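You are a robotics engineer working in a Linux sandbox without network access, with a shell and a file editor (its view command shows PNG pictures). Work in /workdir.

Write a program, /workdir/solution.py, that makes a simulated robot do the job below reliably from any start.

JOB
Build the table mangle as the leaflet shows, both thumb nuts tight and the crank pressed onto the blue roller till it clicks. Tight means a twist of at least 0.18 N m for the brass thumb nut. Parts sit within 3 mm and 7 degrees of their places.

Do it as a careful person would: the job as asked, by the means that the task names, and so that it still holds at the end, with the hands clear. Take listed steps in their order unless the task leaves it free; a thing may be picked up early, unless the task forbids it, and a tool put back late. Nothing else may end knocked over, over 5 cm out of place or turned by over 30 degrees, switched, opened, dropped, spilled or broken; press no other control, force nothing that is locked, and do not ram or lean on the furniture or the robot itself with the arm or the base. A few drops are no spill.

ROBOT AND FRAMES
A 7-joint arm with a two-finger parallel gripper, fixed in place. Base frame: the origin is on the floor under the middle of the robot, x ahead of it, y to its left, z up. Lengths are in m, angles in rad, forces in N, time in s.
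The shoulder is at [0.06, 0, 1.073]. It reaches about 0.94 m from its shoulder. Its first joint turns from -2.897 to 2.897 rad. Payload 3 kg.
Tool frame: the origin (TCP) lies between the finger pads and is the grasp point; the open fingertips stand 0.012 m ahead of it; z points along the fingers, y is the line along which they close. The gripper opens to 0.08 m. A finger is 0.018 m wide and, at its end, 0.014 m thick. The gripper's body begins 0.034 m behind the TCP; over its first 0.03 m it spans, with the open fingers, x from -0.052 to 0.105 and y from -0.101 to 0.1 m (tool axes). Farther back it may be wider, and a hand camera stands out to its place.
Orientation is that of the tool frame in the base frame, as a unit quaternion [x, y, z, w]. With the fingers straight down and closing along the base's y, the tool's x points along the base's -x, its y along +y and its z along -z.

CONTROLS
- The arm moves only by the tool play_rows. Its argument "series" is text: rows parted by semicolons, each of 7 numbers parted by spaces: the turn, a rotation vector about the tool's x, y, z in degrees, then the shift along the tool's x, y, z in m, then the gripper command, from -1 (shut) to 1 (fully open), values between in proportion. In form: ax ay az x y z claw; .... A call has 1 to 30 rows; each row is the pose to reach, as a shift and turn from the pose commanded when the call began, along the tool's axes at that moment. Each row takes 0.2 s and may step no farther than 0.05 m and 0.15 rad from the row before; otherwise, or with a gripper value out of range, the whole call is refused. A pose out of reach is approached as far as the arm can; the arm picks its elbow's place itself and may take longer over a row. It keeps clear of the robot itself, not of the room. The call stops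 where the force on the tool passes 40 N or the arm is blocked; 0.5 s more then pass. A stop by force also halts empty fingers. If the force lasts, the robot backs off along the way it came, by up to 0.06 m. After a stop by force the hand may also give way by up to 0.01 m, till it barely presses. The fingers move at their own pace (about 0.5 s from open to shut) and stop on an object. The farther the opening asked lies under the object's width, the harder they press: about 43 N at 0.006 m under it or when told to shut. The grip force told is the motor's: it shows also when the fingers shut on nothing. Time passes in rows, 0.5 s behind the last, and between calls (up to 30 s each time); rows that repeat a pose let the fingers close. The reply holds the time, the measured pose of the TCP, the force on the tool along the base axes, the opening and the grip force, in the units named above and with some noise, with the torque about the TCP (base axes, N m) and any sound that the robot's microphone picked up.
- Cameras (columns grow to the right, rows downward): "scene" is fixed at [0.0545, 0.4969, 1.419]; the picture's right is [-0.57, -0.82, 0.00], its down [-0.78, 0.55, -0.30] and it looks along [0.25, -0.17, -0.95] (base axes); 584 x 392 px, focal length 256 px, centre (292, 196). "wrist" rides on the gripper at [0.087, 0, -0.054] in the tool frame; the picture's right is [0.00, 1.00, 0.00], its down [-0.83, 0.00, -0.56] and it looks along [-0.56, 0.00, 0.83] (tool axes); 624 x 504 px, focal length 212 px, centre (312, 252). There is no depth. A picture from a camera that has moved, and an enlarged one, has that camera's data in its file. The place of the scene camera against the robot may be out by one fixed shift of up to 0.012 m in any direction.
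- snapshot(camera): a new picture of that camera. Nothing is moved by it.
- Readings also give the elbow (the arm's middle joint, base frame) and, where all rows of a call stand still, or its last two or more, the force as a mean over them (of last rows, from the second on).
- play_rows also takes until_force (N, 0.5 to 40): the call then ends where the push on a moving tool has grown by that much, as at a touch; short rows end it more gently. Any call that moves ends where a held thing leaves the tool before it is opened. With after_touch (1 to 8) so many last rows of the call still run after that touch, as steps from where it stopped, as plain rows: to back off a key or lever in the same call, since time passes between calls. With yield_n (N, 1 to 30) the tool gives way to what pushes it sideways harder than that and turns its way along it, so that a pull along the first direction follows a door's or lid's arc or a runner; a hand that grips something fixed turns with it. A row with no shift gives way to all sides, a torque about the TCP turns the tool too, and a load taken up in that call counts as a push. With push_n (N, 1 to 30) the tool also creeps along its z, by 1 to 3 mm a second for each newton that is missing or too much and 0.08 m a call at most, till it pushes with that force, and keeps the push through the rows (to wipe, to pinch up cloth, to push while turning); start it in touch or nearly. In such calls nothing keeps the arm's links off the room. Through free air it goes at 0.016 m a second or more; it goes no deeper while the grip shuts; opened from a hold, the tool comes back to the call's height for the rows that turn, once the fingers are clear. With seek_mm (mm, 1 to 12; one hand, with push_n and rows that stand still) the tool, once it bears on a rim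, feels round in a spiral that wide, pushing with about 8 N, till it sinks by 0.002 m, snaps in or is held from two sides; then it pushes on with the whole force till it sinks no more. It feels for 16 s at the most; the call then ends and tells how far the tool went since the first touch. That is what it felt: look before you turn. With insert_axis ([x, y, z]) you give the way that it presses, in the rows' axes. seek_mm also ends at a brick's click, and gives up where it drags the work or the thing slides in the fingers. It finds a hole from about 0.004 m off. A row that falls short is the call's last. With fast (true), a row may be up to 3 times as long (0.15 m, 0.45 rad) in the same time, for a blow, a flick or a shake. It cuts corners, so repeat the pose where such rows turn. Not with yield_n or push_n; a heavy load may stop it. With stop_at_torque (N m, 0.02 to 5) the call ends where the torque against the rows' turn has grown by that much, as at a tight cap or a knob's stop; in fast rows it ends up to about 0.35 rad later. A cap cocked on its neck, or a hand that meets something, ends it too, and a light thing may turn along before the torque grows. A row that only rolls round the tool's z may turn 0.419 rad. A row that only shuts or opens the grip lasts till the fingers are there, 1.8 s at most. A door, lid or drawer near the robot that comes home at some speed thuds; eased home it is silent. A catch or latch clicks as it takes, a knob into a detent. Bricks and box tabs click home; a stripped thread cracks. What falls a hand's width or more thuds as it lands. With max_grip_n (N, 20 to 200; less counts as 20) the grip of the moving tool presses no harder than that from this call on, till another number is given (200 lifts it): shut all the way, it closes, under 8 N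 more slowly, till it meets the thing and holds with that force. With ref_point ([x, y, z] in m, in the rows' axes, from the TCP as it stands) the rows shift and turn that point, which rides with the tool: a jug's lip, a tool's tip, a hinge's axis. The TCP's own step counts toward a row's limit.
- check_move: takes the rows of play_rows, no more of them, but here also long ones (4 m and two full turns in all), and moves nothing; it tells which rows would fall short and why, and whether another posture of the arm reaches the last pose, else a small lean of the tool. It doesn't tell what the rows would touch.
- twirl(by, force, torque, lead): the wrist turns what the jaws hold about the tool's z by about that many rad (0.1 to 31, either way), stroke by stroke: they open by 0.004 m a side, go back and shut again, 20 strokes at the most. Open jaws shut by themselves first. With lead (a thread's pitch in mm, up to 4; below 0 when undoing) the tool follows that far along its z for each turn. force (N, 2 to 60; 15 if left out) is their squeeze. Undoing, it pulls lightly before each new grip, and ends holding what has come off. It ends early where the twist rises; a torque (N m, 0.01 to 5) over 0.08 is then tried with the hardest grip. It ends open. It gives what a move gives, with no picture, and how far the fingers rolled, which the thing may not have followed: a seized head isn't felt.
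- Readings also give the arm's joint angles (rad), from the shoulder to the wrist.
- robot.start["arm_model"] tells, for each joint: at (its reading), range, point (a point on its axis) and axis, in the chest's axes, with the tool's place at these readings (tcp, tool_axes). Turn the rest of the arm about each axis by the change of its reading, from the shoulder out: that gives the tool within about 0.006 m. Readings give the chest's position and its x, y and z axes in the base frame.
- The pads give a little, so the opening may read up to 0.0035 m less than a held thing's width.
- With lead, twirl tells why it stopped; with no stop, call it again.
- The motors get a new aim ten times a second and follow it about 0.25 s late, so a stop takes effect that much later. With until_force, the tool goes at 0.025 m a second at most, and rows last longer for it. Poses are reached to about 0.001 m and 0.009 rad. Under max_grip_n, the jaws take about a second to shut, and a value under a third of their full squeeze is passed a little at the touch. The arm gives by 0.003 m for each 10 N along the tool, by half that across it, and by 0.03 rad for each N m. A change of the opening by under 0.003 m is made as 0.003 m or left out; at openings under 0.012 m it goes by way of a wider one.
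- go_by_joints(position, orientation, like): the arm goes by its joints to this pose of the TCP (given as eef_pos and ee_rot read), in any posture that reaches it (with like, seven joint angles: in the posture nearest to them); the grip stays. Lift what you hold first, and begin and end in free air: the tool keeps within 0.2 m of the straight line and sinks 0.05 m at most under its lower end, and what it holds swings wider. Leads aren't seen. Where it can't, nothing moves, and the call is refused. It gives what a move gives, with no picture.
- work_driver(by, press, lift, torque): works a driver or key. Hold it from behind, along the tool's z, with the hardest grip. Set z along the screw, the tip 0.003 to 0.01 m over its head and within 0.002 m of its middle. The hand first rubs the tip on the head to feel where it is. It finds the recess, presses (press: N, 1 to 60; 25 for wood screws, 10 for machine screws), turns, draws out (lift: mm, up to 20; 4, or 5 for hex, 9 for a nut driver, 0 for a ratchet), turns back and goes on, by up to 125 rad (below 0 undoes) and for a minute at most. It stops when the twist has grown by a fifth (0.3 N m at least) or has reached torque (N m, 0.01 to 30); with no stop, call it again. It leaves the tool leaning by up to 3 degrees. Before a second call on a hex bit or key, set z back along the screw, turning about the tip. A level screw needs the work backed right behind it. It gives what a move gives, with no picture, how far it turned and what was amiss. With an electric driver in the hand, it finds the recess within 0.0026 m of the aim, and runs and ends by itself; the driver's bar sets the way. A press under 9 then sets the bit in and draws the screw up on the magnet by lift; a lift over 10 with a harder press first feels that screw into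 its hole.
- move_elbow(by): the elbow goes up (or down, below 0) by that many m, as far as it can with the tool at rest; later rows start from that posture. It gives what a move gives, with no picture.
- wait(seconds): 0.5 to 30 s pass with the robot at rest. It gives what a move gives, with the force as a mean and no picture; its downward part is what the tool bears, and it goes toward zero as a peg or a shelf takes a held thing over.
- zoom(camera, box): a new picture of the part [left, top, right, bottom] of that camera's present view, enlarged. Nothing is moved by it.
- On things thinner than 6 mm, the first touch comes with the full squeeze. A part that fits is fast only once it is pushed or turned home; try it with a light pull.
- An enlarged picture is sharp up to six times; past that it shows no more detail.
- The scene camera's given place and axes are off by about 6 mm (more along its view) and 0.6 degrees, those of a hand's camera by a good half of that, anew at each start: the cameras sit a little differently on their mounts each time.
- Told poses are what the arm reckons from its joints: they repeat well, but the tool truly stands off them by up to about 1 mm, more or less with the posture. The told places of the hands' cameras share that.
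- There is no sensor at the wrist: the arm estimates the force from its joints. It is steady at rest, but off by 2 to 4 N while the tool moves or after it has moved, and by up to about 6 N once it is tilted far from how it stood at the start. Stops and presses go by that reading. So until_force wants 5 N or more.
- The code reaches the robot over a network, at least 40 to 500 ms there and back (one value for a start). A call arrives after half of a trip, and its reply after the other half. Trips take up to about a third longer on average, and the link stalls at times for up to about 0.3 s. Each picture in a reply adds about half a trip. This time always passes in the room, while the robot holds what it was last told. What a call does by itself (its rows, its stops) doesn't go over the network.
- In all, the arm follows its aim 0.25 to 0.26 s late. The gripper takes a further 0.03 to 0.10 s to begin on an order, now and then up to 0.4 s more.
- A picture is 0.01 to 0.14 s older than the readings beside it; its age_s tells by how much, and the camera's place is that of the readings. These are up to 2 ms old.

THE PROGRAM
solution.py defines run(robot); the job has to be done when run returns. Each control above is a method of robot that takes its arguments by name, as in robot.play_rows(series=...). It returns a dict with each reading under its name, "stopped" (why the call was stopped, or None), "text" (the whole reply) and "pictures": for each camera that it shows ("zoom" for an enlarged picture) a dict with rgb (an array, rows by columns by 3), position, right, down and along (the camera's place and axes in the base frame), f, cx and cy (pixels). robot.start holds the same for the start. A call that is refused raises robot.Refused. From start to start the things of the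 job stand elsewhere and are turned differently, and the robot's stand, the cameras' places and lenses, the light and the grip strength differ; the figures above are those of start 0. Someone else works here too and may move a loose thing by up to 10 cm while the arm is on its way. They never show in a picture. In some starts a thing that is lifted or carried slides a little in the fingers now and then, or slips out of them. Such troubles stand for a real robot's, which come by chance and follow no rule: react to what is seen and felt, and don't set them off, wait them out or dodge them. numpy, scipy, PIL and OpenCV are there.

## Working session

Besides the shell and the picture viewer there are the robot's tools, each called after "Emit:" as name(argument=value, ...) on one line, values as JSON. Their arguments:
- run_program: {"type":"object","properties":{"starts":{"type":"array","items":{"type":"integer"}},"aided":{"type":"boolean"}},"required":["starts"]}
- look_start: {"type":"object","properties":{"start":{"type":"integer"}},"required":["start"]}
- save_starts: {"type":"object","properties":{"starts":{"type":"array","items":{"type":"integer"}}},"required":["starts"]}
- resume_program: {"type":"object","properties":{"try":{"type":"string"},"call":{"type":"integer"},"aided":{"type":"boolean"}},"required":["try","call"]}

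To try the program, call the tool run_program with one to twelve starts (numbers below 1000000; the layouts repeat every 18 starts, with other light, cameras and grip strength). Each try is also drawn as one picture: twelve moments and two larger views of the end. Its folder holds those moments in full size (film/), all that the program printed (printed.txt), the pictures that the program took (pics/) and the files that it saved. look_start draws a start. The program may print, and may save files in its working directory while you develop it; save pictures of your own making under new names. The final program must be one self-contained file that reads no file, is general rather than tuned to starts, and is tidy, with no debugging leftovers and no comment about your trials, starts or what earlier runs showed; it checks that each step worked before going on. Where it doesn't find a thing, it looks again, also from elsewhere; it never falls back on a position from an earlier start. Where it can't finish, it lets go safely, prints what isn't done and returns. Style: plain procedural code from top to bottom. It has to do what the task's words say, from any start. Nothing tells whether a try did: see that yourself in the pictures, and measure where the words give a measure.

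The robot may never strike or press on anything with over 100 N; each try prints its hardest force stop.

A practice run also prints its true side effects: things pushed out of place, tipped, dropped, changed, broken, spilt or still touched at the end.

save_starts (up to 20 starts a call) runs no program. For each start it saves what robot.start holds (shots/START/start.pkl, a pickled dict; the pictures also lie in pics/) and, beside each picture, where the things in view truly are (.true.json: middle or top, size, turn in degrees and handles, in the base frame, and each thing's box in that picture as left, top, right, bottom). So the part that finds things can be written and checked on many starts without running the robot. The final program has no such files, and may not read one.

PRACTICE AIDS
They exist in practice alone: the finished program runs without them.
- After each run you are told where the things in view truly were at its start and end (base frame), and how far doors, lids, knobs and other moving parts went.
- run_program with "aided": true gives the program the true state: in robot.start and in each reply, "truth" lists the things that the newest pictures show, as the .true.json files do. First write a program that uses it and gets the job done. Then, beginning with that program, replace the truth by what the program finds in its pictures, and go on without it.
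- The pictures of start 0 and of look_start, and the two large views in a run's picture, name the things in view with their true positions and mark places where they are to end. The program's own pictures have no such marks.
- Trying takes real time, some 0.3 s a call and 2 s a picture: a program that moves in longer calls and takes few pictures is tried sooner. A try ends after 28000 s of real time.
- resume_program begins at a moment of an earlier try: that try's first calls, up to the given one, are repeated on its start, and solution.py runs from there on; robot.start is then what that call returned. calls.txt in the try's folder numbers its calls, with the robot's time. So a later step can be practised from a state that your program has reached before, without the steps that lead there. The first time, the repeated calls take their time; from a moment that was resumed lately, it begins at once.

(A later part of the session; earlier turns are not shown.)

```bash
cd /workdir; cat src/00_head.py src/10_geom.py src/15_parts.py src/20_kin.py
```

```text
"""Builds the table mangle step by step, as its leaflet shows."""

from functools import cache
from types import SimpleNamespace

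import cv2
import numpy as np
from scipy.optimize import least_squares
from scipy.spatial import ConvexHull
from scipy.spatial.transform import Rotation

state = SimpleNamespace()


class Trouble(Exception):
    """A step did not go as it should."""


class Part:
    """A part of the mangle and its pose."""

    def __init__(self, name, T):
        self.name, self.T = name, T

# ---------------------------------------------------------------- poses

X, Y, Z = np.eye(3)
MM = 0.001


def unit(v):
    return v / (np.linalg.norm(v, axis=-1, keepdims=True) + 1e-12)


def pose(p=(0, 0, 0), R=np.eye(3)):
    T = np.eye(4)
    T[:3, :3], T[:3, 3] = R, p
    return T


def shift(x=0, y=0, z=0):
    """A translation given in millimetres."""
    return pose(np.array([x, y, z]) * MM)


def turn(axis, degrees):
    return pose(R=Rotation.from_rotvec(unit(np.asarray(axis, float)) * np.radians(degrees)).as_matrix())


def inv(T):
    return pose(-T[:3, :3].T @ T[:3, 3], T[:3, :3].T)


def apply(T, points):
    return np.asarray(points) @ T[:3, :3].T + T[:3, 3]


def rotvec(R):
    return Rotation.from_matrix(R[:3, :3]).as_rotvec()


def nudge(T, d):
    """T shifted by d[:3] and turned about its own origin by d[3:], both along the base axes."""
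    return pose(T[:3, 3] + d[:3], Rotation.from_rotvec(d[3:]).as_matrix() @ T[:3, :3])


def gap(A, B):
    """The nudge that takes B to A."""
    return np.r_[A[:3, 3] - B[:3, 3], rotvec(A[:3, :3] @ B[:3, :3].T)]


def distance(A, B):
    """How far two poses lie apart, in millimetres and degrees."""
    d = gap(A, B)
    return np.linalg.norm(d[:3]) / MM, np.degrees(np.linalg.norm(d[3:]))


def raised(T, mm):
    return shift(z=mm) @ T


def tilt_of(v):
    """Degrees between a direction and straight up."""
    return np.degrees(np.arccos(np.clip(unit(v)[2], -1, 1)))


# ---------------------------------------------------------------- shapes: unions of convex solids, given in millimetres

def box(xs, ys, zs):
    return np.array([(x, y, z) for x in xs for y in ys for z in zs], float)


def prism(axis, span, outline):
    """An outline in the two other coordinates, drawn out along an axis."""
    return np.array([np.insert(np.array(p, float), axis, s) for s in span for p in outline])


def lathe(axis, centre, profile, sides=36, phase=0.0):
    """A profile of (place along the axis, radius) turned about an axis through centre."""
    a = phase + np.arange(sides) * 2 * np.pi / sides
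    ring = np.c_[np.cos(a), np.sin(a)]
    return np.vstack([np.insert(centre + r * ring, axis, s, axis=1) for s, r in profile])


def both(solid, mirror):
    return [solid, solid * mirror]


def hull_of(points):
    """The planes of a convex solid, and its edges with the normals on their two sides."""
    hull = ConvexHull(points)
    eq = hull.equations
    planes = eq[np.unique(np.round(eq / [1, 1, 1, MM], 3) + 0.0, axis=0, return_index=True)[1]]
    edges = []
    for i, corners in enumerate(hull.simplices):
        for k, j in enumerate(hull.neighbors[i]):
            if j > i and eq[i, :3] @ eq[j, :3] < 0.9999:
                edges.append((*points[np.delete(corners, k)], eq[i, :3], eq[j, :3]))
    return planes, edges


def depth_in(shape, points):
    """Per point, how deep it lies in the shape; below zero it lies outside."""
    planes = shape["planes"]
    return -np.maximum.reduceat(points @ planes[:, :3].T + planes[:, 3], shape["first"], axis=1).min(1)


def make_shape(solids, step, holes=()):
    """Solids and hole rims (centre, normal, radius) as planes, and as points sampled along the edges."""
    solids = [s * MM for s in solids]
    hulls = [hull_of(s) for s in solids]
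    shape = {"solids": solids, "corners": np.vstack(solids), "planes": np.vstack([h[0] for h in hulls]),
             "first": np.cumsum([0] + [len(h[0]) for h in hulls[:-1]])}
    rows, owed = [], 0.5
    for a, b, n1, n2 in [e for h in hulls for e in h[1]]:
        owed += np.linalg.norm(b - a) / (step * MM)
        count = int(owed)
        owed -= count
        rows += [np.r_[a + (b - a) * (k + 0.5) / count, unit(b - a), n1, n2] for k in range(count)]
    p, along, n1, n2 = np.array(rows).reshape(-1, 4, 3).transpose(1, 0, 2)
    cos = (n1 * n2).sum(1, keepdims=True)
    out1, out2 = unit(n1 - cos * n2), unit(n2 - cos * n1)
    beyond1, beyond2, outside = (depth_in(shape, p + 0.3 * MM * d) > 0
                                 for d in (out1 - 0.1 * n2, out2 - 0.1 * n1, unit(n1 + n2)))
    real = (~beyond1 & ~beyond2 & ~outside) | (outside & (beyond1 ^ beyond2))
    rows = np.array(rows)[real]
    sharp = (cos[:, 0] < 0.85)[real]
    for centre, normal, radius in holes:
        u = unit(np.cross(normal, [0.3, 0.5, 0.8]))
        a = np.linspace(0, 2 * np.pi, max(12, int(2 * np.pi * radius / step)), endpoint=False)[:, None]
        spoke = np.cos(a) * u + np.sin(a) * np.cross(normal, u)
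        face = np.tile(normal, (len(a), 2))
        rows = np.vstack([rows, np.hstack([(centre + radius * spoke) * MM, np.cross(normal, spoke), face])])
        sharp = np.r_[sharp, np.ones(len(a), bool)]
    span = np.array([shape["corners"].min(0), shape["corners"].max(0)])
    shape.update(p=rows[:, :3], along=rows[:, 3:6], n1=rows[:, 6:9], n2=rows[:, 9:], sharp=sharp, span=span,
                 box=box(*span.T), skin=np.vstack([rows[::max(1, int(3 / step)), :3], shape["corners"]]))
    return shape


def hidden_by(shape, points, eye, grow=-0.05 * MM):
    """Per point, whether the shape stands between it and the eye (all in the shape's frame)."""
    planes = shape["planes"]
    start = points @ planes[:, :3].T + (planes[:, 3] - grow)
    rate = (planes[:, :3] @ eye + planes[:, 3] - grow) - start
    t = -start / np.where(np.abs(rate) < 1e-12, 1e-12, rate)
    enter = np.maximum.reduceat(np.where(rate < 0, t, 0), shape["first"], axis=1)
    leave = np.minimum.reduceat(np.where(rate >= 0, t, 1), shape["first"], axis=1)
    return (np.maximum(enter, 0) < np.minimum(leave, 1)).any(1)


def seen_edges(shape, T, eye, screens=()):
    """Which edge points show from the eye; screens are other (shape, pose) that may stand in the way."""
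    local = apply(inv(T), eye)
    ray = local - shape["p"]
    front1, front2 = (ray * shape["n1"]).sum(1) > 0, (ray * shape["n2"]).sum(1) > 0
    index = np.flatnonzero(np.where(shape["sharp"], front1 | front2, front1 ^ front2))
    index = index[~hidden_by(shape, shape["p"][index], local)]
    for other, place in screens:
        back = inv(place)
        index = index[~hidden_by(other, apply(back @ T, shape["p"][index]), apply(back, eye), 0.3 * MM)]
    return index

# ---------------------------------------------------------------- the mangle's parts and the hand, in millimetres
# The frame's x runs along the rollers toward the crank, its y away from the feed shelf, its z up from the work board.

FLIP_X, FLIP_Y, HALF_TURN = np.array([-1, 1, 1]), np.array([1, -1, 1]), np.array([-1, -1, 1])
UPRIGHT_X = 100
STUD_Y = 20
STUD_TOP = 158
POST_TOP = 134


def frame_solids():
    base = np.vstack([box((-118, 118), (-68, 50), (0, 10.5)), box((-116.5, 116.5), (-66.5, 48.5), (12,))])
    post = prism(0, (94.1, 105.9), [(7.45, 30), (27.9, 30), (27.9, 110), (12.1, 110), (7.45, 104.5)])
    half = [box((94.1, 105.9), (-27.9, 27.9), (12, 30)), *both(post, FLIP_Y),
            *both(box((94.1, 105.9), (12.1, 27.9), (110, POST_TOP)), FLIP_Y),
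            lathe(2, (UPRIGHT_X, -STUD_Y), [(POST_TOP, 2.95), (STUD_TOP - 1, 2.95), (STUD_TOP, 2)], 20),
            box((-60, 60), (29.3, 33), (12, 16.2))]
    pins = both(lathe(2, (65, -52), [(12, 3.95), (28.5, 3.95), (29.5, 3)], 20), FLIP_X)
    return [base] + half + [s * HALF_TURN for s in half] + pins


def holder_solids():
    """The pegs and chocks on the work board."""
    pegs = [lathe(2, at, [(0, r), (16, r)], 8, np.pi / 8) for *at, r in (
        (-230, -62.5, 4.8), (-170, -62.5, 4.8), (-325, -222.5, 4.3), (-195, -222.5, 4.3), (270, -182.5, 5.4))]
    chocks = [box((x - 2.6, x + 2.6), (-144.5, -120.5), (0, 4)) for x in (-361.3, -338.7, -301.3, -278.7)]
    cradles = [box((x - 5, x + 5), (y - 22, y + 22), (0, 8)) for x in (255, 375) for y in (-62, 13)]
    return pegs + chocks + cradles + [box((324, 334), (-195, -170), (0, 16))]


def bearing_solids():
    flange = prism(1, (-13.9, 13.9), [(6.9, 14), (11.5, 14), (11.5, 0), (8.3, 0), (6.9, 1.5)])
    return both(flange, FLIP_X) + [box((-6.9, 6.9), (-6.95, 6.95), (0, 14))]


def roller_solids(right_end):
    return [lathe(0, (0, 0), [(-85.4, 17), (-83.4, 19), (83.4, 19), (85.4, 17)]),
            lathe(0, (0, 0), [(-116, 6.2), (-115.3, 6.9), (right_end - 0.7, 6.9), (right_end, 6.2)], 24)]


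def hand_solids(opening):
    y = opening / 2
    tip = [(s * (4.1 + 4.7 * np.cos(a)), 7.3 + 4.7 * np.sin(a)) for s in (1, -1) for a in np.radians(range(0, 91, 18))]
    outline = [(-8.8, -5.7), (8.8, -5.7)] + tip
    knee = prism(0, (-10.5, 10.5), [(y + 8, -5.7), (y + 15, -5.7), (y + 26, -22), (y + 26, -34), (y + 11, -34)])
    pads = both(prism(1, (y, y + 9.4), outline), FLIP_Y)
    return pads, both(prism(1, (y, y + 14.3), outline), FLIP_Y) + both(knee, FLIP_Y)


FRAME = make_shape(frame_solids(), 3)
ROUGH_FRAME = make_shape(frame_solids(), 14)
HOLDERS = make_shape(holder_solids(), 3)
BOARD_SPAN = np.array([(-410, 470), (-282.5, 57.5)])
BOARD_HEIGHT = 9
BOARD = make_shape([box(*BOARD_SPAN, (-BOARD_HEIGHT, 0))], 8)
TABLE = make_shape([box((-900, 900), (-330, 600), (-60, -BOARD_HEIGHT))], 20)
LEAFLET = make_shape([prism(0, (-260, 260), [(70, -9), (340, -9), (340, 270), (230, 270)])], 20)
PALM = make_shape([
    np.vstack([box((-19.5, 19.5), (-96, 96), (-34,)), box((-21, 21), (-103, 103), (-42, -110)),
               box((-32, 32), (-15, 15), (-95, -110))]),
    box((-52, -31), (-17, 17), (-85, -48)),
    prism(1, (-14, 14), [(100, -50), (117, -72), (95, -88), (77, -66)]),
    prism(1, (-5, 5), [(85, -70), (90, -82), (30, -108), (25, -96)]),
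    lathe(2, (0, 0), [(-108, 46), (-260, 46)], 10),
    box((-66, 0), (-95, 0), (-145, -110)), box((-10, 10), (40, 110), (-132, -90))], 5)
BODY = make_shape([PALM["solids"][0] / MM], 20)
CAMERA = pose([0.0864, 0, -0.0537], Rotation.from_matrix(
    [[0, -0.8268, -0.5624], [1, 0, 0], [0, -0.5624, 0.8268]]).as_matrix())

SHAPES = {
    "gutter": make_shape([box((-91.6, 91.6), (-27.7, 27.7), (0, 2.2)),
                          *both(box((-91.6, 91.6), (25.7, 27.7), (2.2, 15.8)), FLIP_Y),
                          *both(box((89.6, 91.6), (-25.7, 25.7), (2.2, 15.8)), FLIP_X)], 3),
    "brass bearing": make_shape(bearing_solids() + both(prism(0, (-6.7, 6.7), [(2, 14), (6.9, 14), (6.9, 15.8)]),
                                                        FLIP_Y), 1.2),
    "plain roller": make_shape(roller_solids(116), 2.5),
    "blue roller": make_shape(roller_solids(124.4) + [lathe(0, (0, 0), [(124.4, 5.4), (138.4, 5.4), (139.4, 4.4)], 24)],
                              2.5),
    "black bearing": make_shape(bearing_solids() + [lathe(2, (0, 0), [(14, 4.5), (22.8, 4.5), (24, 3.3)], 24)], 1.2),
    "spring": make_shape([lathe(2, (0, 0), [(0, 8), (1.2, 8.8), (22.8, 8.8), (24, 8)], 24)], 1.2,
                         [((0, 0, 24), Z, 6.2), ((0, 0, 0), -Z, 6.2)]),
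    "top bar": make_shape([box((-112, 112), (-29, 29), (0, 7.8)),
                           prism(1, (-6.7, 6.7), [(-56.8, 7.8), (56.8, 7.8), (40, 25.9), (-40, 25.9)])], 2.5,
                          [((s * UPRIGHT_X, -s * STUD_Y, z), n, 3.7) for s in (1, -1) for z, n in ((7.8, Z), (0, -Z))]),
    "thumb nut": make_shape([lathe(2, (0, 0), [(5, 13), (16, 13)], 12), lathe(2, (0, 0), [(0, 8), (5, 8)], 24)], 1.2,
                            [((0, 0, 16), Z, 3.25), ((0, 0, 0), -Z, 3.25)]),
    "feed shelf": make_shape([box((-84.9, 84.9), (-21.9, 21.9), (49.8, 55.9)),
                              *both(lathe(2, (65, 0), [(0, 8), (49.8, 8)], 24), FLIP_X)], 2.5),
    "crank": make_shape([lathe(0, (0, 0), [(0, 11), (16, 11)], 24),
                         prism(0, (16, 21.8), [(-10.5, -10.6), (-10.5, 10.6), (67, -7.9), (67, 7.9)]),
                         lathe(0, (58, 0), [(21.8, 6), (32, 9.1), (58, 9.5), (64, 6)], 24)], 1.5,
                        [((0, 0, 0), -X, 5.7)]),
}

# ---------------------------------------------------------------- the arm's kinematics

def arm_chain(q):
    """Tool poses, joint axes and points on them in the base frame, for rows of joint angles."""
    q = np.atleast_2d(q)
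    arm = state.arm
    R, p = np.tile(np.eye(3), (len(q), 1, 1)), np.tile(arm["chest"], (len(q), 1))
    axes, points = [], []
    for j in range(7):
        axes.append(R @ arm["axis"][j])
        points.append(R @ arm["point"][j] + p)
        K = np.cross(np.eye(3), unit(arm["axis"][j]))
        a = (q[:, j] - arm["at"][j])[:, None, None]
        R = R @ (np.eye(3) + np.sin(a) * K + (1 - np.cos(a)) * (K @ K))
        p = points[-1] - R @ arm["point"][j]
    T = np.tile(np.eye(4), (len(q), 1, 1))
    T[:, :3, :3], T[:, :3, 3] = R @ arm["tool_axes"].T, R @ arm["tcp"] + p
    return T, np.stack(axes, 1), np.stack(points, 1)


def solve_joints(goals, seeds):
    """Joint angles near the seeds for tool poses, with the third joint kept; also how far (rad) they stay
    from the joints' limits, which is below zero for a pose out of reach."""
    goals = np.reshape(goals, (-1, 4, 4))
    q = np.array(np.broadcast_to(seeds, (len(goals), 7)), float)
    low, high = state.arm["range"].T
    free = [0, 1, 3, 4, 5, 6]
    for _ in range(25):
        T, axes, points = arm_chain(q)
        spin = Rotation.from_matrix(goals[:, :3, :3] @ T[:, :3, :3].transpose(0, 2, 1)).as_rotvec()
        miss = np.c_[goals[:, :3, 3] - T[:, :3, 3], 0.3 * spin]
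        J = np.concatenate([np.cross(axes, T[:, None, :3, 3] - points), 0.3 * axes], 2)[:, free]
        step = np.linalg.solve(J @ J.transpose(0, 2, 1) + 2e-4 * np.eye(6), J @ miss[..., None])[..., 0]
        q[:, free] += step * np.minimum(1, 0.5 / (np.abs(step).max(1, keepdims=True) + 1e-9))
        q[:, 3] = np.maximum(q[:, 3], 0.5)
    q[:, 6] = (q[:, 6] - (low[6] + high[6]) / 2 + np.pi) % (2 * np.pi) + (low[6] + high[6]) / 2 - np.pi
    margin = np.minimum(q - low, high - q).min(1)
    margin = np.minimum(margin, q[:, 3] - 0.55)
    return q, np.where(np.linalg.norm(miss, axis=1) < MM, margin, -1)


def elbow_up(goals):
    """The plain posture, elbow up, for tool poses."""
    goals = np.reshape(goals, (-1, 4, 4))
    wrist = goals[:, :3, 3] - 0.2 * goals[:, :3, 2] - state.shoulder
    seeds = np.tile([0, 0.4, 0, 2.0, 0, 0.75, 0], (len(goals), 1))
    seeds[:, 0] = np.arctan2(wrist[:, 1], wrist[:, 0])
    seeds[:, 6] = seeds[:, 0] - np.arctan2(-goals[:, 0, 1], goals[:, 1, 1])
    return solve_joints(goals, seeds)
```

```bash
cd /workdir; cat src/30_move.py src/40_see.py src/45_frame.py
```

```text
# ---------------------------------------------------------------- moving

FULL_OPENING = 80


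def note(reply):
    """Keeps the readings of a reply."""
    state.reply = reply
    state.tool = pose(reply["eef_pos"], Rotation.from_quat(reply["ee_rot"]).as_matrix())
    state.joints = np.array(reply["joint angles"])
    state.width = reply["grip_width"] / MM
    state.force = np.array(reply["ft_force"])
    return reply


def line(A, B, step, degrees=7.5):
    """Poses from A (left out) to B, at most step millimetres and so many degrees apart."""
    mm, angle = distance(A, B)
    count = int(np.ceil(max(mm / step, angle / degrees) - 1e-3))
    return [nudge(A, gap(B, A) * k / count) for k in range(1, count + 1)]


def series(path):
    claw = np.clip(2 * state.opening / FULL_OPENING - 1, -1, 1)
    rows = [inv(state.aim) @ T for T in path]
    return ";".join(" ".join("%.5f" % v for v in (*np.degrees(rotvec(T)), *T[:3, 3], claw)) for T in rows)


def play(path, **options):
    """Runs the tool through the poses and tells whether it got to the end."""
    for first in range(0, len(path), 30):
        part = path[first:first + 30]
        reply = note(state.robot.play_rows(series=series(part), **options))
        short = "out of reach" in reply["text"]
        if reply["stopped"] or short or "push_n" in options or "yield_n" in options:
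            state.aim = state.tool
        else:
            state.aim = part[-1]
        if reply["stopped"] or short:
            return False
    return True


def move(*goals, step=45):
    """Goes through free air in straight lines."""
    path = []
    for goal in goals:
        path += line(path[-1] if path else state.aim, goal, step)
    follow(path)


def follow(path):
    if not play(path + path[-1:]):
        raise Trouble("a move was cut short: %s" % (state.reply["stopped"] or "out of reach"))
    mm, degrees = distance(state.tool, state.aim)
    if mm > 2 or degrees > 0.8:
        state.aim = state.tool


def set_opening(mm, **options):
    state.opening = mm
    play([state.aim], **options)


def swing(goal, joints):
    """Goes by the joints to a pose, in the given posture."""
    quaternion = Rotation.from_matrix(goal[:3, :3]).as_quat()
    reply = note(state.robot.go_by_joints(position=goal[:3, 3].tolist(), orientation=quaternion.tolist(),
                                          like=joints.tolist()))
    state.aim = state.tool
    if reply["stopped"] or distance(state.tool, goal)[0] > 10:
        raise Trouble("the arm did not get into its posture")


def at_height(T, z):
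    return pose([T[0, 3], T[1, 3], z], T[:3, :3])


def cross(start, goal):
    """Poses on the straight line between two poses, turning the way that the wrist's range allows."""
    ends, _ = elbow_up([start, goal])
    ends[0, 6] += 2 * np.pi * np.round((state.joints[6] - ends[0, 6]) / (2 * np.pi))
    t = np.linspace(0, 1, 61)[:, None]
    poses = arm_chain(ends[0] + t * (ends[1] - ends[0]))[0]
    poses[:, :3, 3] = start[:3, 3] + t * (goal - start)[:3, 3]
    poses[0], poses[-1] = start, goal
    sizes = np.array([distance(A, B) for A, B in zip(poses, poses[1:])]).max(0)
    stride = max(1, int(min(40 / (sizes[0] + 1e-6), 7.5 / (sizes[1] + 1e-6), 60)))
    path = []
    for T in poses[::-1][::stride][::-1]:
        path += line(path[-1] if path else start, T, 48, 8)
    return path


def settle(goal):
    """Brings the tool to a pose nearby, making up for what it falls short."""
    move(goal, step=15)
    for _ in range(3):
        mm, degrees = distance(state.tool, goal)
        if mm < 0.25 and degrees < 0.12:
            break
        follow([nudge(state.aim, 0.8 * gap(goal, state.tool))])


def feel(way, force, step=4):
    """Shifts the tool slowly by a vector till it meets something; gives the millimetres that were left."""
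    goal = state.tool[:3, 3] + way
    play(line(state.aim, pose(way) @ state.aim, step), until_force=force)
    left = (goal - state.tool[:3, 3]) @ unit(way) / MM
    log('feel %.1f left %.1f F' % (np.linalg.norm(way) / MM, left), state.force.round(1), state.reply['stopped'] and state.reply['stopped'][:60])  # dev
    return left

# ---------------------------------------------------------------- pictures, and fitting shapes to their edges

WRIST_SIZE = np.array([624, 504])


@cache
def hand_shapes(opening):
    pads, fingers = hand_solids(opening)
    return make_shape(pads, 0.8), make_shape(fingers, 2.5)


def as_view(picture):
    """A picture with its camera's pose; for the hand's camera that is set right by the measured mount."""
    axes = Rotation.from_matrix(np.c_[picture["right"], picture["down"], picture["along"]]).as_matrix()
    told = pose(picture["position"], axes)
    tool = told @ inv(CAMERA)
    pads, fingers = hand_shapes(round(state.width, 1))
    return SimpleNamespace(rgb=picture["rgb"], soft=cv2.GaussianBlur(picture["rgb"].astype(np.float32), (0, 0), 0.8),
                           told=told, camera=told @ state.mount, tool=tool, f=picture["f"], pads=pads,
                           centre=np.array([picture["cx"], picture["cy"]]), screens=[(fingers, tool), (BODY, tool)])


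def project(view, points):
    Q = apply(inv(view.camera), points)
    return Q[..., :2] / np.maximum(Q[..., 2:], 0.01) * view.f + view.centre


def rays_to_height(view, pixels, z):
    """Where the pixels' rays meet the level z."""
    flat = (np.asarray(pixels) - view.centre) / view.f
    ray = np.concatenate([flat, np.ones_like(flat[..., :1])], -1) @ view.camera[:3, :3].T
    return view.camera[:3, 3] + ray * (z - view.camera[2, 3]) / np.minimum(ray[..., 2:], -0.02)


def sample(image, pixels):
    at = (pixels - 0.5).astype(np.float32)
    return cv2.remap(image, at[..., 0], at[..., 1], cv2.INTER_LINEAR, borderMode=cv2.BORDER_REPLICATE)


def inside(view, pixels, border=4):
    return ((pixels > border) & (pixels < np.array(view.rgb.shape[1::-1]) - border)).all(-1)


def photo(points, margin=8):
    """A picture of the hand's camera, enlarged so that it just holds the points and a margin in millimetres."""
    Q = apply(inv(state.tool @ CAMERA @ state.mount), np.reshape(points, (-1, 3)))
    scale = state.focal / np.maximum(Q[:, 2:], 0.03)
    pixels = Q[:, :2] * scale + WRIST_SIZE / 2
    low = np.clip((pixels - margin * MM * scale).min(0), 0, WRIST_SIZE)
    high = np.clip((pixels + margin * MM * scale).max(0), 0, WRIST_SIZE)
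    half = WRIST_SIZE / 2 * np.clip(((high - low) / WRIST_SIZE).max(), 1 / 6, 0.95)
    middle = np.clip((low + high) / 2, half, WRIST_SIZE - half)
    reply = state.robot.zoom(camera="wrist", box=[int(round(v)) for v in (*(middle - half), *(middle + half))])
    return as_view(reply["pictures"]["zoom"])


def edge_points(shape, T, view, screens):
    """The shape's edge points that show: in the camera's frame, in pixels, and their normals in the picture."""
    index = seen_edges(shape, T, view.camera[:3, 3], screens)
    to_camera = inv(view.camera) @ T
    Q = apply(to_camera, shape["p"][index])
    flat = Q[:, :2] / np.maximum(Q[:, 2:], 0.01)
    along = shape["along"][index] @ to_camera[:3, :3].T
    normal = unit(along[:, :2] - flat * along[:, 2:])[:, ::-1] * [-1, 1]
    pixels = flat * view.f + view.centre
    keep = inside(view, pixels) & (Q[:, 2] > 0.02)
    return Q[keep], pixels[keep], normal[keep]


def nearest_edges(view, pixels, normal, reach):
    """How many pixels along its normal each point lies from a picture edge, and that edge's contrast."""
    steps = np.arange(-reach - 2, reach + 3)
    across = pixels[:, None] + steps[None, :, None] * normal[:, None]
    sideways = normal[:, None, ::-1] * [-1, 1]
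    profile = sum(sample(view.soft, across + k * sideways) for k in (-2, 0, 2)) / 3
    slope = np.linalg.norm(profile[:, 2:] - profile[:, :-2], axis=2) / 2
    before, here, after = slope[:, :-2], slope[:, 1:-1], slope[:, 2:]
    contrast = ((here >= before) & (here > after)) * here / (profile[:, 2:-2].mean(2) + 25)
    best = (np.minimum(contrast, 0.15) * np.exp(-0.5 * (steps[2:-2] / (0.6 * reach)) ** 2)).argmax(1)
    pick = np.arange(len(best)), best
    between = 0.5 * (before - after)[pick] / np.minimum((before - 2 * here + after)[pick], -1e-6)
    return steps[2:-2][best] + np.clip(between, -0.5, 0.5), contrast[pick]


def trust(mm, degrees, axes=np.eye(3)):
    """The weight of a belief about a pose that holds to so many millimetres and degrees along the axes."""
    spread = np.r_[np.broadcast_to(mm, 3) * MM, np.radians(np.broadcast_to(degrees, 3))]
    both_axes = np.kron(np.eye(2), axes[:3, :3])
    return both_axes @ np.diag(spread ** -2.0) @ both_axes.T


def fit(shape, T, views, belief, reaches=(3, 2, 1.5, 1, 0.7, 0.5), screens=(), anchor=None):
    """Draws a shape onto the edges in the views, searching so many millimetres round it in turn.
    Gives the pose, the share of the shape's edge points that lie on a picture edge, and the pose's weight."""
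    anchor = T if anchor is None else anchor
    for reach_mm in reaches:
        H, b, hits = np.zeros((6, 6)), np.zeros(6), [np.zeros(5)]
        for view in views:
            Q, pixels, normal = edge_points(shape, T, view, [*view.screens, *screens])
            if len(Q) < 5:
                continue
            per_mm = view.f * MM / np.median(Q[:, 2])
            reach = max(3, int(reach_mm * per_mm))
            offset, contrast = nearest_edges(view, pixels, normal, reach)
            rate = np.c_[normal, -(normal * Q[:, :2]).sum(1) / Q[:, 2]] * (view.f / Q[:, 2:]) @ view.camera[:3, :3].T
            J = np.c_[rate, np.cross(apply(view.camera, Q) - T[:3, 3], rate)]
            weight = np.clip((contrast - 0.01) / 0.04, 0, 1) / (1 + (offset / (0.4 * reach)) ** 2) / 4
            H += J.T @ (J * weight[:, None])
            b += J.T @ (weight * offset)
            hits.append(np.clip((contrast - 0.015) / 0.03, 0, 1) * (np.abs(offset) < max(1.3, 0.4 * per_mm)))
        T = nudge(T, np.linalg.solve(H + belief, b + belief @ gap(anchor, T)))
    return T, np.concatenate(hits).mean(), H

def best_fit(shape, guesses, views, belief, reaches, screens=()):
    return max((fit(shape, T, views, belief, reaches, screens) for T in guesses), key=lambda result: result[1])


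def silhouette(view, shape, T):
    mask = np.zeros(view.rgb.shape[:2], np.uint8)
    for solid in shape["solids"]:
        pixels = np.clip(project(view, apply(T, solid)) - 0.5, -4000, 4000)
        cv2.fillConvexPoly(mask, cv2.convexHull(np.int32(pixels * 8)), 1, shift=3)
    return mask


def edge_maps(view, shrink):
    """For eight directions of an edge's normal, how surely one lies at each pixel of the shrunk picture."""
    small = cv2.resize(view.rgb.astype(np.float32), None, fx=1 / shrink, fy=1 / shrink, interpolation=cv2.INTER_AREA)
    small = cv2.GaussianBlur(small, (0, 0), 0.8)
    down, right = np.gradient(small, axis=(0, 1))
    a = np.arange(8)[:, None, None, None] * np.pi / 8
    slope = np.linalg.norm(np.cos(a) * right + np.sin(a) * down, axis=3)
    return np.clip((slope / (small.mean(2) + 25) - 0.02) / 0.08, 0, 1) * (slope / (slope.max(0) + 1e-6)) ** 6


def search(shape, guesses, view, cell, window, keep):
    """Slides each guess over the picture, in steps of cell and by up to window millimetres; gives the best few."""
    middle = shape["corners"].mean(0)
    if not guesses:
        return []
    per_mm = view.f * MM / np.median([apply(inv(view.camera) @ T, middle)[2] for T in guesses[::7]])
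    shrink = max(1, cell * per_mm)
    reach = int(window * per_mm / shrink) + 1
    maps = np.pad(edge_maps(view, shrink), ((0, 0), (reach + 1,) * 2, (reach + 1,) * 2)).astype(np.float32)
    slides = np.mgrid[-reach:reach + 1, -reach:reach + 1].reshape(2, -1).T
    found = []
    for T in guesses:
        _, pixels, normal = edge_points(shape, T, view, ())
        if len(pixels) < 20:
            continue
        some = np.linspace(0, len(pixels) - 1, min(len(pixels), 90)).astype(int)
        direction = np.round(np.arctan2(normal[some, 1], normal[some, 0]) * 8 / np.pi).astype(int) % 8
        column, row = (pixels[some] / shrink).astype(int).T + reach + 1
        at = np.ravel_multi_index((direction, row, column), maps.shape)
        scores = maps.ravel()[at[:, None] + slides @ [1, maps.shape[2]]].mean(0)
        centre = apply(T, middle)
        moved = rays_to_height(view, project(view, centre) + slides[scores.argmax()] * shrink, centre[2])
        found.append((scores.max(), pose(moved - centre) @ T))
    return [T for _, T in sorted(found, key=lambda item: -item[0])[:keep]]

# ---------------------------------------------------------------- finding the frame and measuring the camera's mount

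def frame_guesses(view):
    """Poses that the frame may have, going by the largest red patches in a view from well above it."""
    r, g, b = np.moveaxis(view.soft + 8, -1, 0)
    red = (r > 1.55 * g) & (np.abs(g - b) < 0.3 * (r - g))
    red = cv2.erode(red.astype(np.uint8), np.ones((13, 13), np.uint8))
    rows, columns = np.nonzero(red)
    cells, counts = np.unique(np.c_[columns, rows] // 36, axis=0, return_counts=True)
    seeds = (cells[np.argsort(-counts)[:8]] + 0.5) * 36
    return [pose(rays_to_height(view, seed, view.camera[2, 3] - depth)) @ turn(Z, yaw)
            for seed in seeds for depth in (0.41, 0.45, 0.49) for yaw in range(0, 360, 8)]


def adjust_mount(frame_fits, pad_fits):
    """Sets the camera's mount and the frame's pose so that all the fits, each a (view, pose, weight), agree."""
    terms = []
    for fits, doubt in (frame_fits, trust(0.5, 0.08)), (pad_fits, trust(0.1, 0.5)):
        for view, T, H in fits:
            weight = np.linalg.inv(np.linalg.inv(H + trust(50, 20)) + np.linalg.inv(doubt))
            terms.append((view, inv(view.camera) @ T, np.linalg.cholesky(weight).T, fits is pad_fits))

    def misses(d):
        mount, frame = nudge(np.eye(4), d[:6]), nudge(state.frame, d[6:])
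        rows = [root @ gap(view.told @ mount @ seen, view.tool if pads else frame) for view, seen, root, pads in terms]
        return np.concatenate(rows + [np.sqrt(trust(4, 0.5)) @ d[:6], frame[:2, 2] / np.radians(0.02)])

    d = least_squares(misses, np.zeros(12), x_scale=MM).x
    state.mount, state.frame = nudge(np.eye(4), d[:6]), nudge(state.frame, d[6:])
    return misses(d)


def calibrate(frame_views, pad_views):
    """Measures the mount from views of the frame and of the finger pads; gives the worst share of edges found."""
    frame_fits, pad_fits, shares = [], [], []
    for wide in True, False, False:
        shares.clear()
        for fits, views in (frame_fits, frame_views), (pad_fits, pad_views):
            fits.clear()
            for view in views:
                view.camera = view.told @ state.mount
                if views is frame_views:
                    shape, middle, offsets = FRAME, state.frame, box((-4, 4), (-4, 4), (0,))
                    belief, reaches = trust(10, 2), (8, 6, 4, 3, 2, 1.5, 1)[0 if wide else 4:]
                else:
                    view.screens = []
                    shape, middle, offsets = view.pads, view.tool, box((0,), (-2, 0, 2), range(-6, 7, 2))
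                    belief, reaches = trust(3, 0.5), (2, 1.5, 1, 0.7, 0.5, 0.3)[0 if wide else 3:]
                guesses = [middle] + [middle @ shift(*offset) for offset in offsets if wide]
                T, share, H = best_fit(shape, guesses, [view], belief, reaches)
                fits.append((view, T, H))
                shares.append(share)
            state.misses = adjust_mount(frame_fits, pad_fits)
    return shares
```

```bash
cd /workdir; cat src/50_find.py src/55_room.py src/60_look.py
```

```text
# ---------------------------------------------------------------- finding the loose parts

SMALL = "brass bearing", "black bearing", "thumb nut", "spring"
LARGE = "feed shelf", "gutter", "top bar", "plain roller", "blue roller", "crank"
YAWS = {"thumb nut": (0, 15), "spring": (0,), "brass bearing": range(0, 180, 12), "black bearing": range(0, 180, 12),
        "crank": range(0, 360, 8), "blue roller": range(0, 360, 4)}


def in_frame(points):
    """Points in the frame's millimetres."""
    return apply(inv(state.frame), points) / MM


def middle_of(name):
    return SHAPES[name]["span"].mean(0)


def ground_at(points):
    """The height of the board or the table under the points."""
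    flat = in_frame(points)[..., :2]
    on_board = ((flat > BOARD_SPAN[:, 0]) & (flat < BOARD_SPAN[:, 1])).all(-1)
    return state.frame[2, 3] - BOARD_HEIGHT * MM * ~on_board


def resting(name, T, spot):
    """The part, turned like T, let down with its middle over a spot."""
    T = pose(spot - T[:3, :3] @ middle_of(name), T[:3, :3])
    corners = apply(T, SHAPES[name]["corners"])
    return pose([0, 0, (ground_at(corners) - corners[:, 2]).max()]) @ T


def usual_turns(name):
    sides = (np.eye(4), turn(X, 180)) if name == "crank" else (np.eye(4),)
    return [turn(Z, yaw) @ side for side in sides for yaw in YAWS.get(name, range(0, 180, 4))]


def all_turns(name):
    """Turns that cover every way in which a small part can lie."""
    k = np.arange(170) + 0.5
    ups = [turn(Y, np.degrees(np.arccos(1 - 2 * i / 170))) @ turn(Z, 137.508 * i) for i in k]
    if name in ("thumb nut", "spring"):
        return [inv(up) for up in ups if name != "spring" or up[2, 2] > -0.1]
    return [turn(Z, yaw) @ up for up in ups if up[2, 1] >= 0 for yaw in range(0, 360, 15)]


def board_colour(view):
    pixels = project(view, apply(state.frame, box(range(-390, 460, 15), range(-265, -60, 15), (0,)) * MM))
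    return np.median(sample(view.soft, pixels[inside(view, pixels)][None])[0], axis=0)


def colour_share(name, view, T):
    """How much of the part's outline is filled with the part's colour."""
    mask = cv2.erode(silhouette(view, SHAPES[name], T), np.ones((3, 3), np.uint8)) > 0
    for screen, place in view.screens:
        mask &= silhouette(view, screen, place) == 0
    if not mask.any():
        return 0
    r, g, b = (view.soft[mask] / state.grey).T
    warm, light = (r - b) / (r + b + 0.3), (r + g + b) / 3
    red = (r > 1.5 * g) & (np.abs(g - b) < 0.35 * (r - g))
    grey, yellow = np.abs(warm) < 0.13, ((warm > 0.13) | (warm > 0.03) & (light > 1.6)) & ~red
    return {"gutter": grey, "spring": grey, "top bar": red, "blue roller": warm < -0.13, "black bearing": grey & (light < 0.9),
            "crank": yellow | grey & (light < 0.9)}.get(name, yellow).mean()


def sharp_edges(view):
    detail = np.linalg.norm(view.soft - cv2.GaussianBlur(view.soft, (0, 0), 1.2), axis=2)
    return detail > 0.07 * (view.soft.mean(2) + 25)


def widened(mask, pixels):
    size = 2 * int(round(pixels)) + 1
    return cv2.dilate(mask.astype(np.uint8), cv2.getStructuringElement(cv2.MORPH_ELLIPSE, (size, size))) > 0


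def stray_patches(view, things):
    """Patches of sharp edges on the work area that no known thing accounts for, as points just over the board."""
    per_mm = view.f * MM / (view.camera[2, 3] - state.frame[2, 3])
    known = np.zeros(view.rgb.shape[:2], np.uint8)
    rim = apply(state.frame, box(*(BOARD_SPAN + [1, -1]), (0,))[[0, 1, 3, 2]] * MM)
    rim = project(view, np.concatenate([np.linspace(a, b, 60) for a, b in zip(rim, np.roll(rim, 1, 0))]))
    cv2.polylines(known, [np.int32(np.clip(rim, -4000, 4000))], True, 1, int(3 * per_mm) + 1)
    for shape, T in [(FRAME, state.frame), (HOLDERS, state.frame), *view.screens, *things]:
        known |= silhouette(view, shape, T)
    rows, columns = np.nonzero(sharp_edges(view) & ~widened(known, 4 * per_mm))
    points = rays_to_height(view, np.c_[columns, rows] + 0.5, state.frame[2, 3] + 8 * MM)
    x, y, _ = in_frame(points).T
    near = (np.abs(x - 30) < 500) & (y > -306) & (y < np.where(x < -200, 130, 60))
    stray = np.zeros_like(known)
    stray[rows[near], columns[near]] = 1
    count, labels = cv2.connectedComponents(widened(stray, 3.5 * per_mm).astype(np.uint8))
    patches = [points[near & (labels[rows, columns] == k)] for k in range(1, count)]
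    return [p for p in patches if len(p) > 25 * per_mm ** 2]


def outline_of(patch):
    """A patch's middle, and its length and breadth in millimetres."""
    (x, y), sides, _ = cv2.minAreaRect(np.float32(patch[:, :2] / MM))
    return np.array([x * MM, y * MM, patch[0, 2]]), max(sides), min(sides)


def recognise(name, turns, spot, window, views, screens=(), keep=3):
    """The part's best pose near a spot, with the share of its edges and of its colour that the views bear out."""
    cell = 1 if name in SMALL else 2.2
    guesses = search(SHAPES[name], [resting(name, T, spot) for T in turns], views[0], cell, window, keep)
    if not guesses:
        return None, 0, 0
    belief = trust((6, 6, 3), (8, 8, 12) if name in SMALL else (2, 2, 5))
    T, share, _ = best_fit(SHAPES[name], guesses, views, belief, np.array([3, 2.5, 2, 1.5, 1, 0.7]) * cell, screens)
    return T, share, colour_share(name, views[0], T)


def large_parts(views, names, things):
    """The best match in the views for each of the named large parts, if it is good enough."""
    matches = []
    for view in views:
        for spot, length, _ in map(outline_of, stray_patches(view, things)):
            for name in names:
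                if length > 0.5 * np.ptp(SHAPES[name]["corners"], axis=0).max() / MM:
                    others = [v for v in views if v is not view and inside(v, project(v, spot), 30)]
                    T, edges, colour = recognise(name, usual_turns(name), spot, 50, [view] + others, things, 4)
                    if state.debug>1 and edges>.45: print(view.name,name,in_frame(apply(T,middle_of(name))).round(),"%.2f %.2f"%(edges,colour))
                    if edges > 0.45 and colour > 0.6:
                        shown = inside(view, project(view, apply(T, SHAPES[name]["p"]))).mean()
                        matches.append((edges * colour * shown, name, T))
    found = {}
    for score, name, T in sorted(matches, key=lambda match: -match[0]):
        if state.debug: print('   %s %.2f'%(name,score),in_frame(apply(T,middle_of(name))).round())
        if score > 0.35 and all(clearance(SHAPES[name], T, SHAPES[other], place) > -4 for other, place in found.items()):
            found.setdefault(name, T)
    return list(found.items())


def small_spots(views, things):
    """Where something small may lie that is not among the known things; the plainest first."""
    spots = []
    for patch in sorted((p for view in views for p in stray_patches(view, things)), key=len, reverse=True):
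        spot, length, breadth = outline_of(patch)
        if length > 10 and breadth > 6 and all(np.linalg.norm(spot - other) > 18 * MM for other in spots):
            spots.append(spot)
    return spots

# ---------------------------------------------------------------- room for the hand, and ways through it

AMPLE = 30


def clearance(shape, T, other, place):
    """Millimetres between two shapes (a little less near corners), up to AMPLE; below zero they overlap."""
    least = AMPLE
    to_other = inv(place) @ T
    for moved, fixed, between in (shape, other, to_other), (other, shape, inv(to_other)):
        low, high = fixed["span"] + [[-AMPLE * MM], [AMPLE * MM]]
        corners = apply(between, moved["box"])
        if (corners.min(0) > high).any() or (corners.max(0) < low).any():
            return AMPLE
        points = apply(between, moved["skin"])
        points = points[((points > low) & (points < high)).all(1)]
        if len(points):
            least = min(least, -depth_in(fixed, points).max() / MM)
    return least


def ground():
    return [(BOARD, state.frame), (TABLE, state.frame)]


def standing(but=None):
    """All that stands on the board and the table, as (shape, pose)."""
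    fixed = [(shape, state.frame) for shape in (FRAME, HOLDERS, LEAFLET)]
    return fixed + [(SHAPES[part.name], part.T) for part in state.built + state.loose if part is not but]


def least_room(shape, T, things):
    return min(clearance(shape, T, *thing) for thing in things)


def hand_room(tool, opening, but=None):
    """The hand's least clearance; the fingers may come close to the ground and to the part named."""
    return min(least_room(PALM, tool, ground() + standing()),
               least_room(hand_shapes(round(opening))[1], tool, standing(but)))


def free_room(tool):
    """The least clearance of the hand and of what it holds."""
    things = ground() + standing()
    moving = [(PALM, tool), (hand_shapes(round(max(state.width, state.opening)))[1], tool)]
    if state.held:
        moving.append((SHAPES[state.held.name], tool @ state.held.T))
    return min(least_room(shape, T, things) for shape, T in moving)


def in_reach(*tools):
    return elbow_up(tools)[1].min() > 0.08


def way_to(goal):
    """The lowest way to a pose that keeps clear of everything: up, across and down."""
    wanted = min(18, free_room(state.aim) - 1.5, free_room(goal) - 1.5)
    lowest = max(state.aim[2, 3], goal[2, 3])
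    for z in lowest, *np.arange(lowest + 0.03, max(lowest + 0.04, state.frame[2, 3] + 0.36), 0.03):
        start, end = at_height(state.aim, z), at_height(goal, z)
        if not in_reach(end):
            continue
        across = cross(start, end)
        path = line(state.aim, start, 40) + across + line(end, goal, 30)
        steps = [T for A, B in zip([state.aim] + path, path) for T in line(A, B, 20, 8)]
        if all(free_room(T) >= wanted for T in steps):
            return path
    raise Trouble("no clear way was found")


def travel(goal):
    follow(way_to(goal))

# ---------------------------------------------------------------- looking

def pointing_down(yaw, tilt=0):
    """Fingers down, the camera's side toward the heading yaw; a tilt above zero lifts the camera's side."""
    return turn(Z, yaw) @ turn(X, 180) @ turn(Y, tilt)


def heading(v):
    return np.degrees(np.arctan2(v[1], v[0]))


def extent(name, T):
    return apply(T, SHAPES[name]["box"])


def in_sight(points, tool, but=None):
    """The share of the points that nothing hides from the hand's camera."""
    eye = (tool @ CAMERA)[:3, 3]
    hidden = np.zeros(len(points), bool)
    for shape, T in standing(but):
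        if shape is not HOLDERS:
            hidden |= hidden_by(shape, apply(inv(T), points), apply(inv(T), eye))
    return 1 - hidden.mean()


def look_at(spot, radius, but=None, unlike=None):
    """Two pictures of a spot's surroundings, from two places a little apart."""
    points = spot + box((-radius, radius), (-radius, radius), (-8, 12)) * MM
    targets = spot + box((-8, 8), (-8, 8), (6,)) * MM
    options = []
    for height in np.array([0, 45, 110]) + max(140, 1.6 * radius):
        for slant in 22, 40:
            for yaw in range(0, 360, 30):
                eye = pose(spot) @ turn(Z, yaw) @ shift(height * np.tan(np.radians(slant)), 0, height)
                pair = [eye @ shift(y=side * 0.28 * height) @ pointing_down(0) @ pose(-CAMERA[:3, 3]) for side in (1, -1)]
                options.append((height + 3 * slant, yaw, pair))
    joints, margins = elbow_up([pair for _, _, pair in options])
    costs = [cost + 25 * abs(q[6] - state.joints[6]) for (cost, _, _), q in zip(options, joints[::2])]
    for k in np.argsort(costs):
        _, yaw, pair = options[k]
        if (margins[2 * k:2 * k + 2].min() > 0.08 and (unlike is None or np.cos(np.radians(yaw - unlike)) < 0.3)
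                and all(free_room(tool) > 20 and in_sight(targets, tool, but) == 1 for tool in pair)):
            views = []
            for tool in sorted(pair, key=lambda tool: distance(tool, state.aim)[0]):
                travel(tool)
                views.append(photo(points, 0))
            return views
    raise Trouble("there is no clear view of a part")


def find_frame():
    """Looks round from above till the frame shows, then measures it and the camera's mount from three sides."""
    start = heading(state.tool[:3, 3] - state.shoulder)
    for azimuth in sorted((0, 45, -45, 90, -90), key=lambda a: abs(a - 0.5 * start)):
        above = pose(state.shoulder) @ turn(Z, azimuth) @ shift(460, 0, 50) @ pointing_down(180, 10)
        follow(cross(state.aim, above))
        view = photo(apply(above, box((-900, 900), (-900, 900), (100,)) * MM))
        guesses = search(ROUGH_FRAME, frame_guesses(view), view, 4, 50, 6)
        if not guesses:
            continue
        rough, share, _ = best_fit(FRAME, guesses, [view], trust(30, (0.3, 0.3, 8)), (14, 12, 10, 8, 6, 6))
        log('overview', azimuth, share)  # dev
        if share > 0.6 and measure_frame(pose(rough[:3, 3]) @ turn(Z, heading(rough[:, 0]))):
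            return
    raise Trouble("the mangle's frame was not found")


def measure_frame(rough):
    facing = heading(state.shoulder - rough[:3, 3])
    front = heading(-rough[:, 1])
    front += 180 * (np.cos(np.radians(front - facing)) < 0)
    frame_views, pad_views = [], []
    for side in 0, -70, 70:
        tool = pose(rough[:3, 3]) @ turn(Z, front) @ shift(15, 0, 290) @ pointing_down(side)
        if not in_reach(tool):
            return False
        follow(cross(state.aim, tool))
        frame_views.append(photo(apply(rough, FRAME["corners"]), 8 if side else 22))
        if side:
            set_opening(70 if side < 0 else 30)
            pad_views.append(photo(apply(state.tool, hand_shapes(round(state.width))[0]["corners"]), 8))
            state.opening = FULL_OPENING
        else:
            guesses = [raised(rough, z) @ shift(y=-9) @ turn(Z, half + yaw) @ shift(y=9)
                       for z in range(-36, 37, 9) for half in (0, 180) for yaw in range(-6, 7, 2)]
            guesses = search(ROUGH_FRAME, guesses, frame_views[0], 2, 30, 4)
            rough, share, _ = best_fit(FRAME, guesses, frame_views, trust(20, (1, 1, 5)), (6, 4, 3, 2, 1.5))
            if share < 0.6:
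                return False
    state.frame = rough
    shares = calibrate(frame_views, pad_views)
    log('calibrated', np.round(shares, 2), 'chi %.0f' % (state.misses ** 2).sum(), g6(state.mount, np.eye(4)))  # dev
    return min(shares) > 0.5


def survey_views():
    """Three overlapping pictures of the whole board from above."""
    views = []
    for x in sorted((-270, 30, 320), key=lambda x: x * np.sign(30 - in_frame(state.tool[:3, 3])[0]) or x):
        tools = [state.frame @ shift(x * inward, y, 360) @ pointing_down(-90, tilt) @ pose(-CAMERA[:3, 3])
                 for inward, y, tilt in ((1, -160, 20), (1, -170, 10), (0.85, -190, 0), (0.7, -220, 0))]
        travel(next((tool for tool in tools if in_reach(tool)), tools[-1]))
        views.append(photo(apply(state.frame, box((x - 225, x + 225), (-335, 110), (0,)) * MM), 0))
    return views
```

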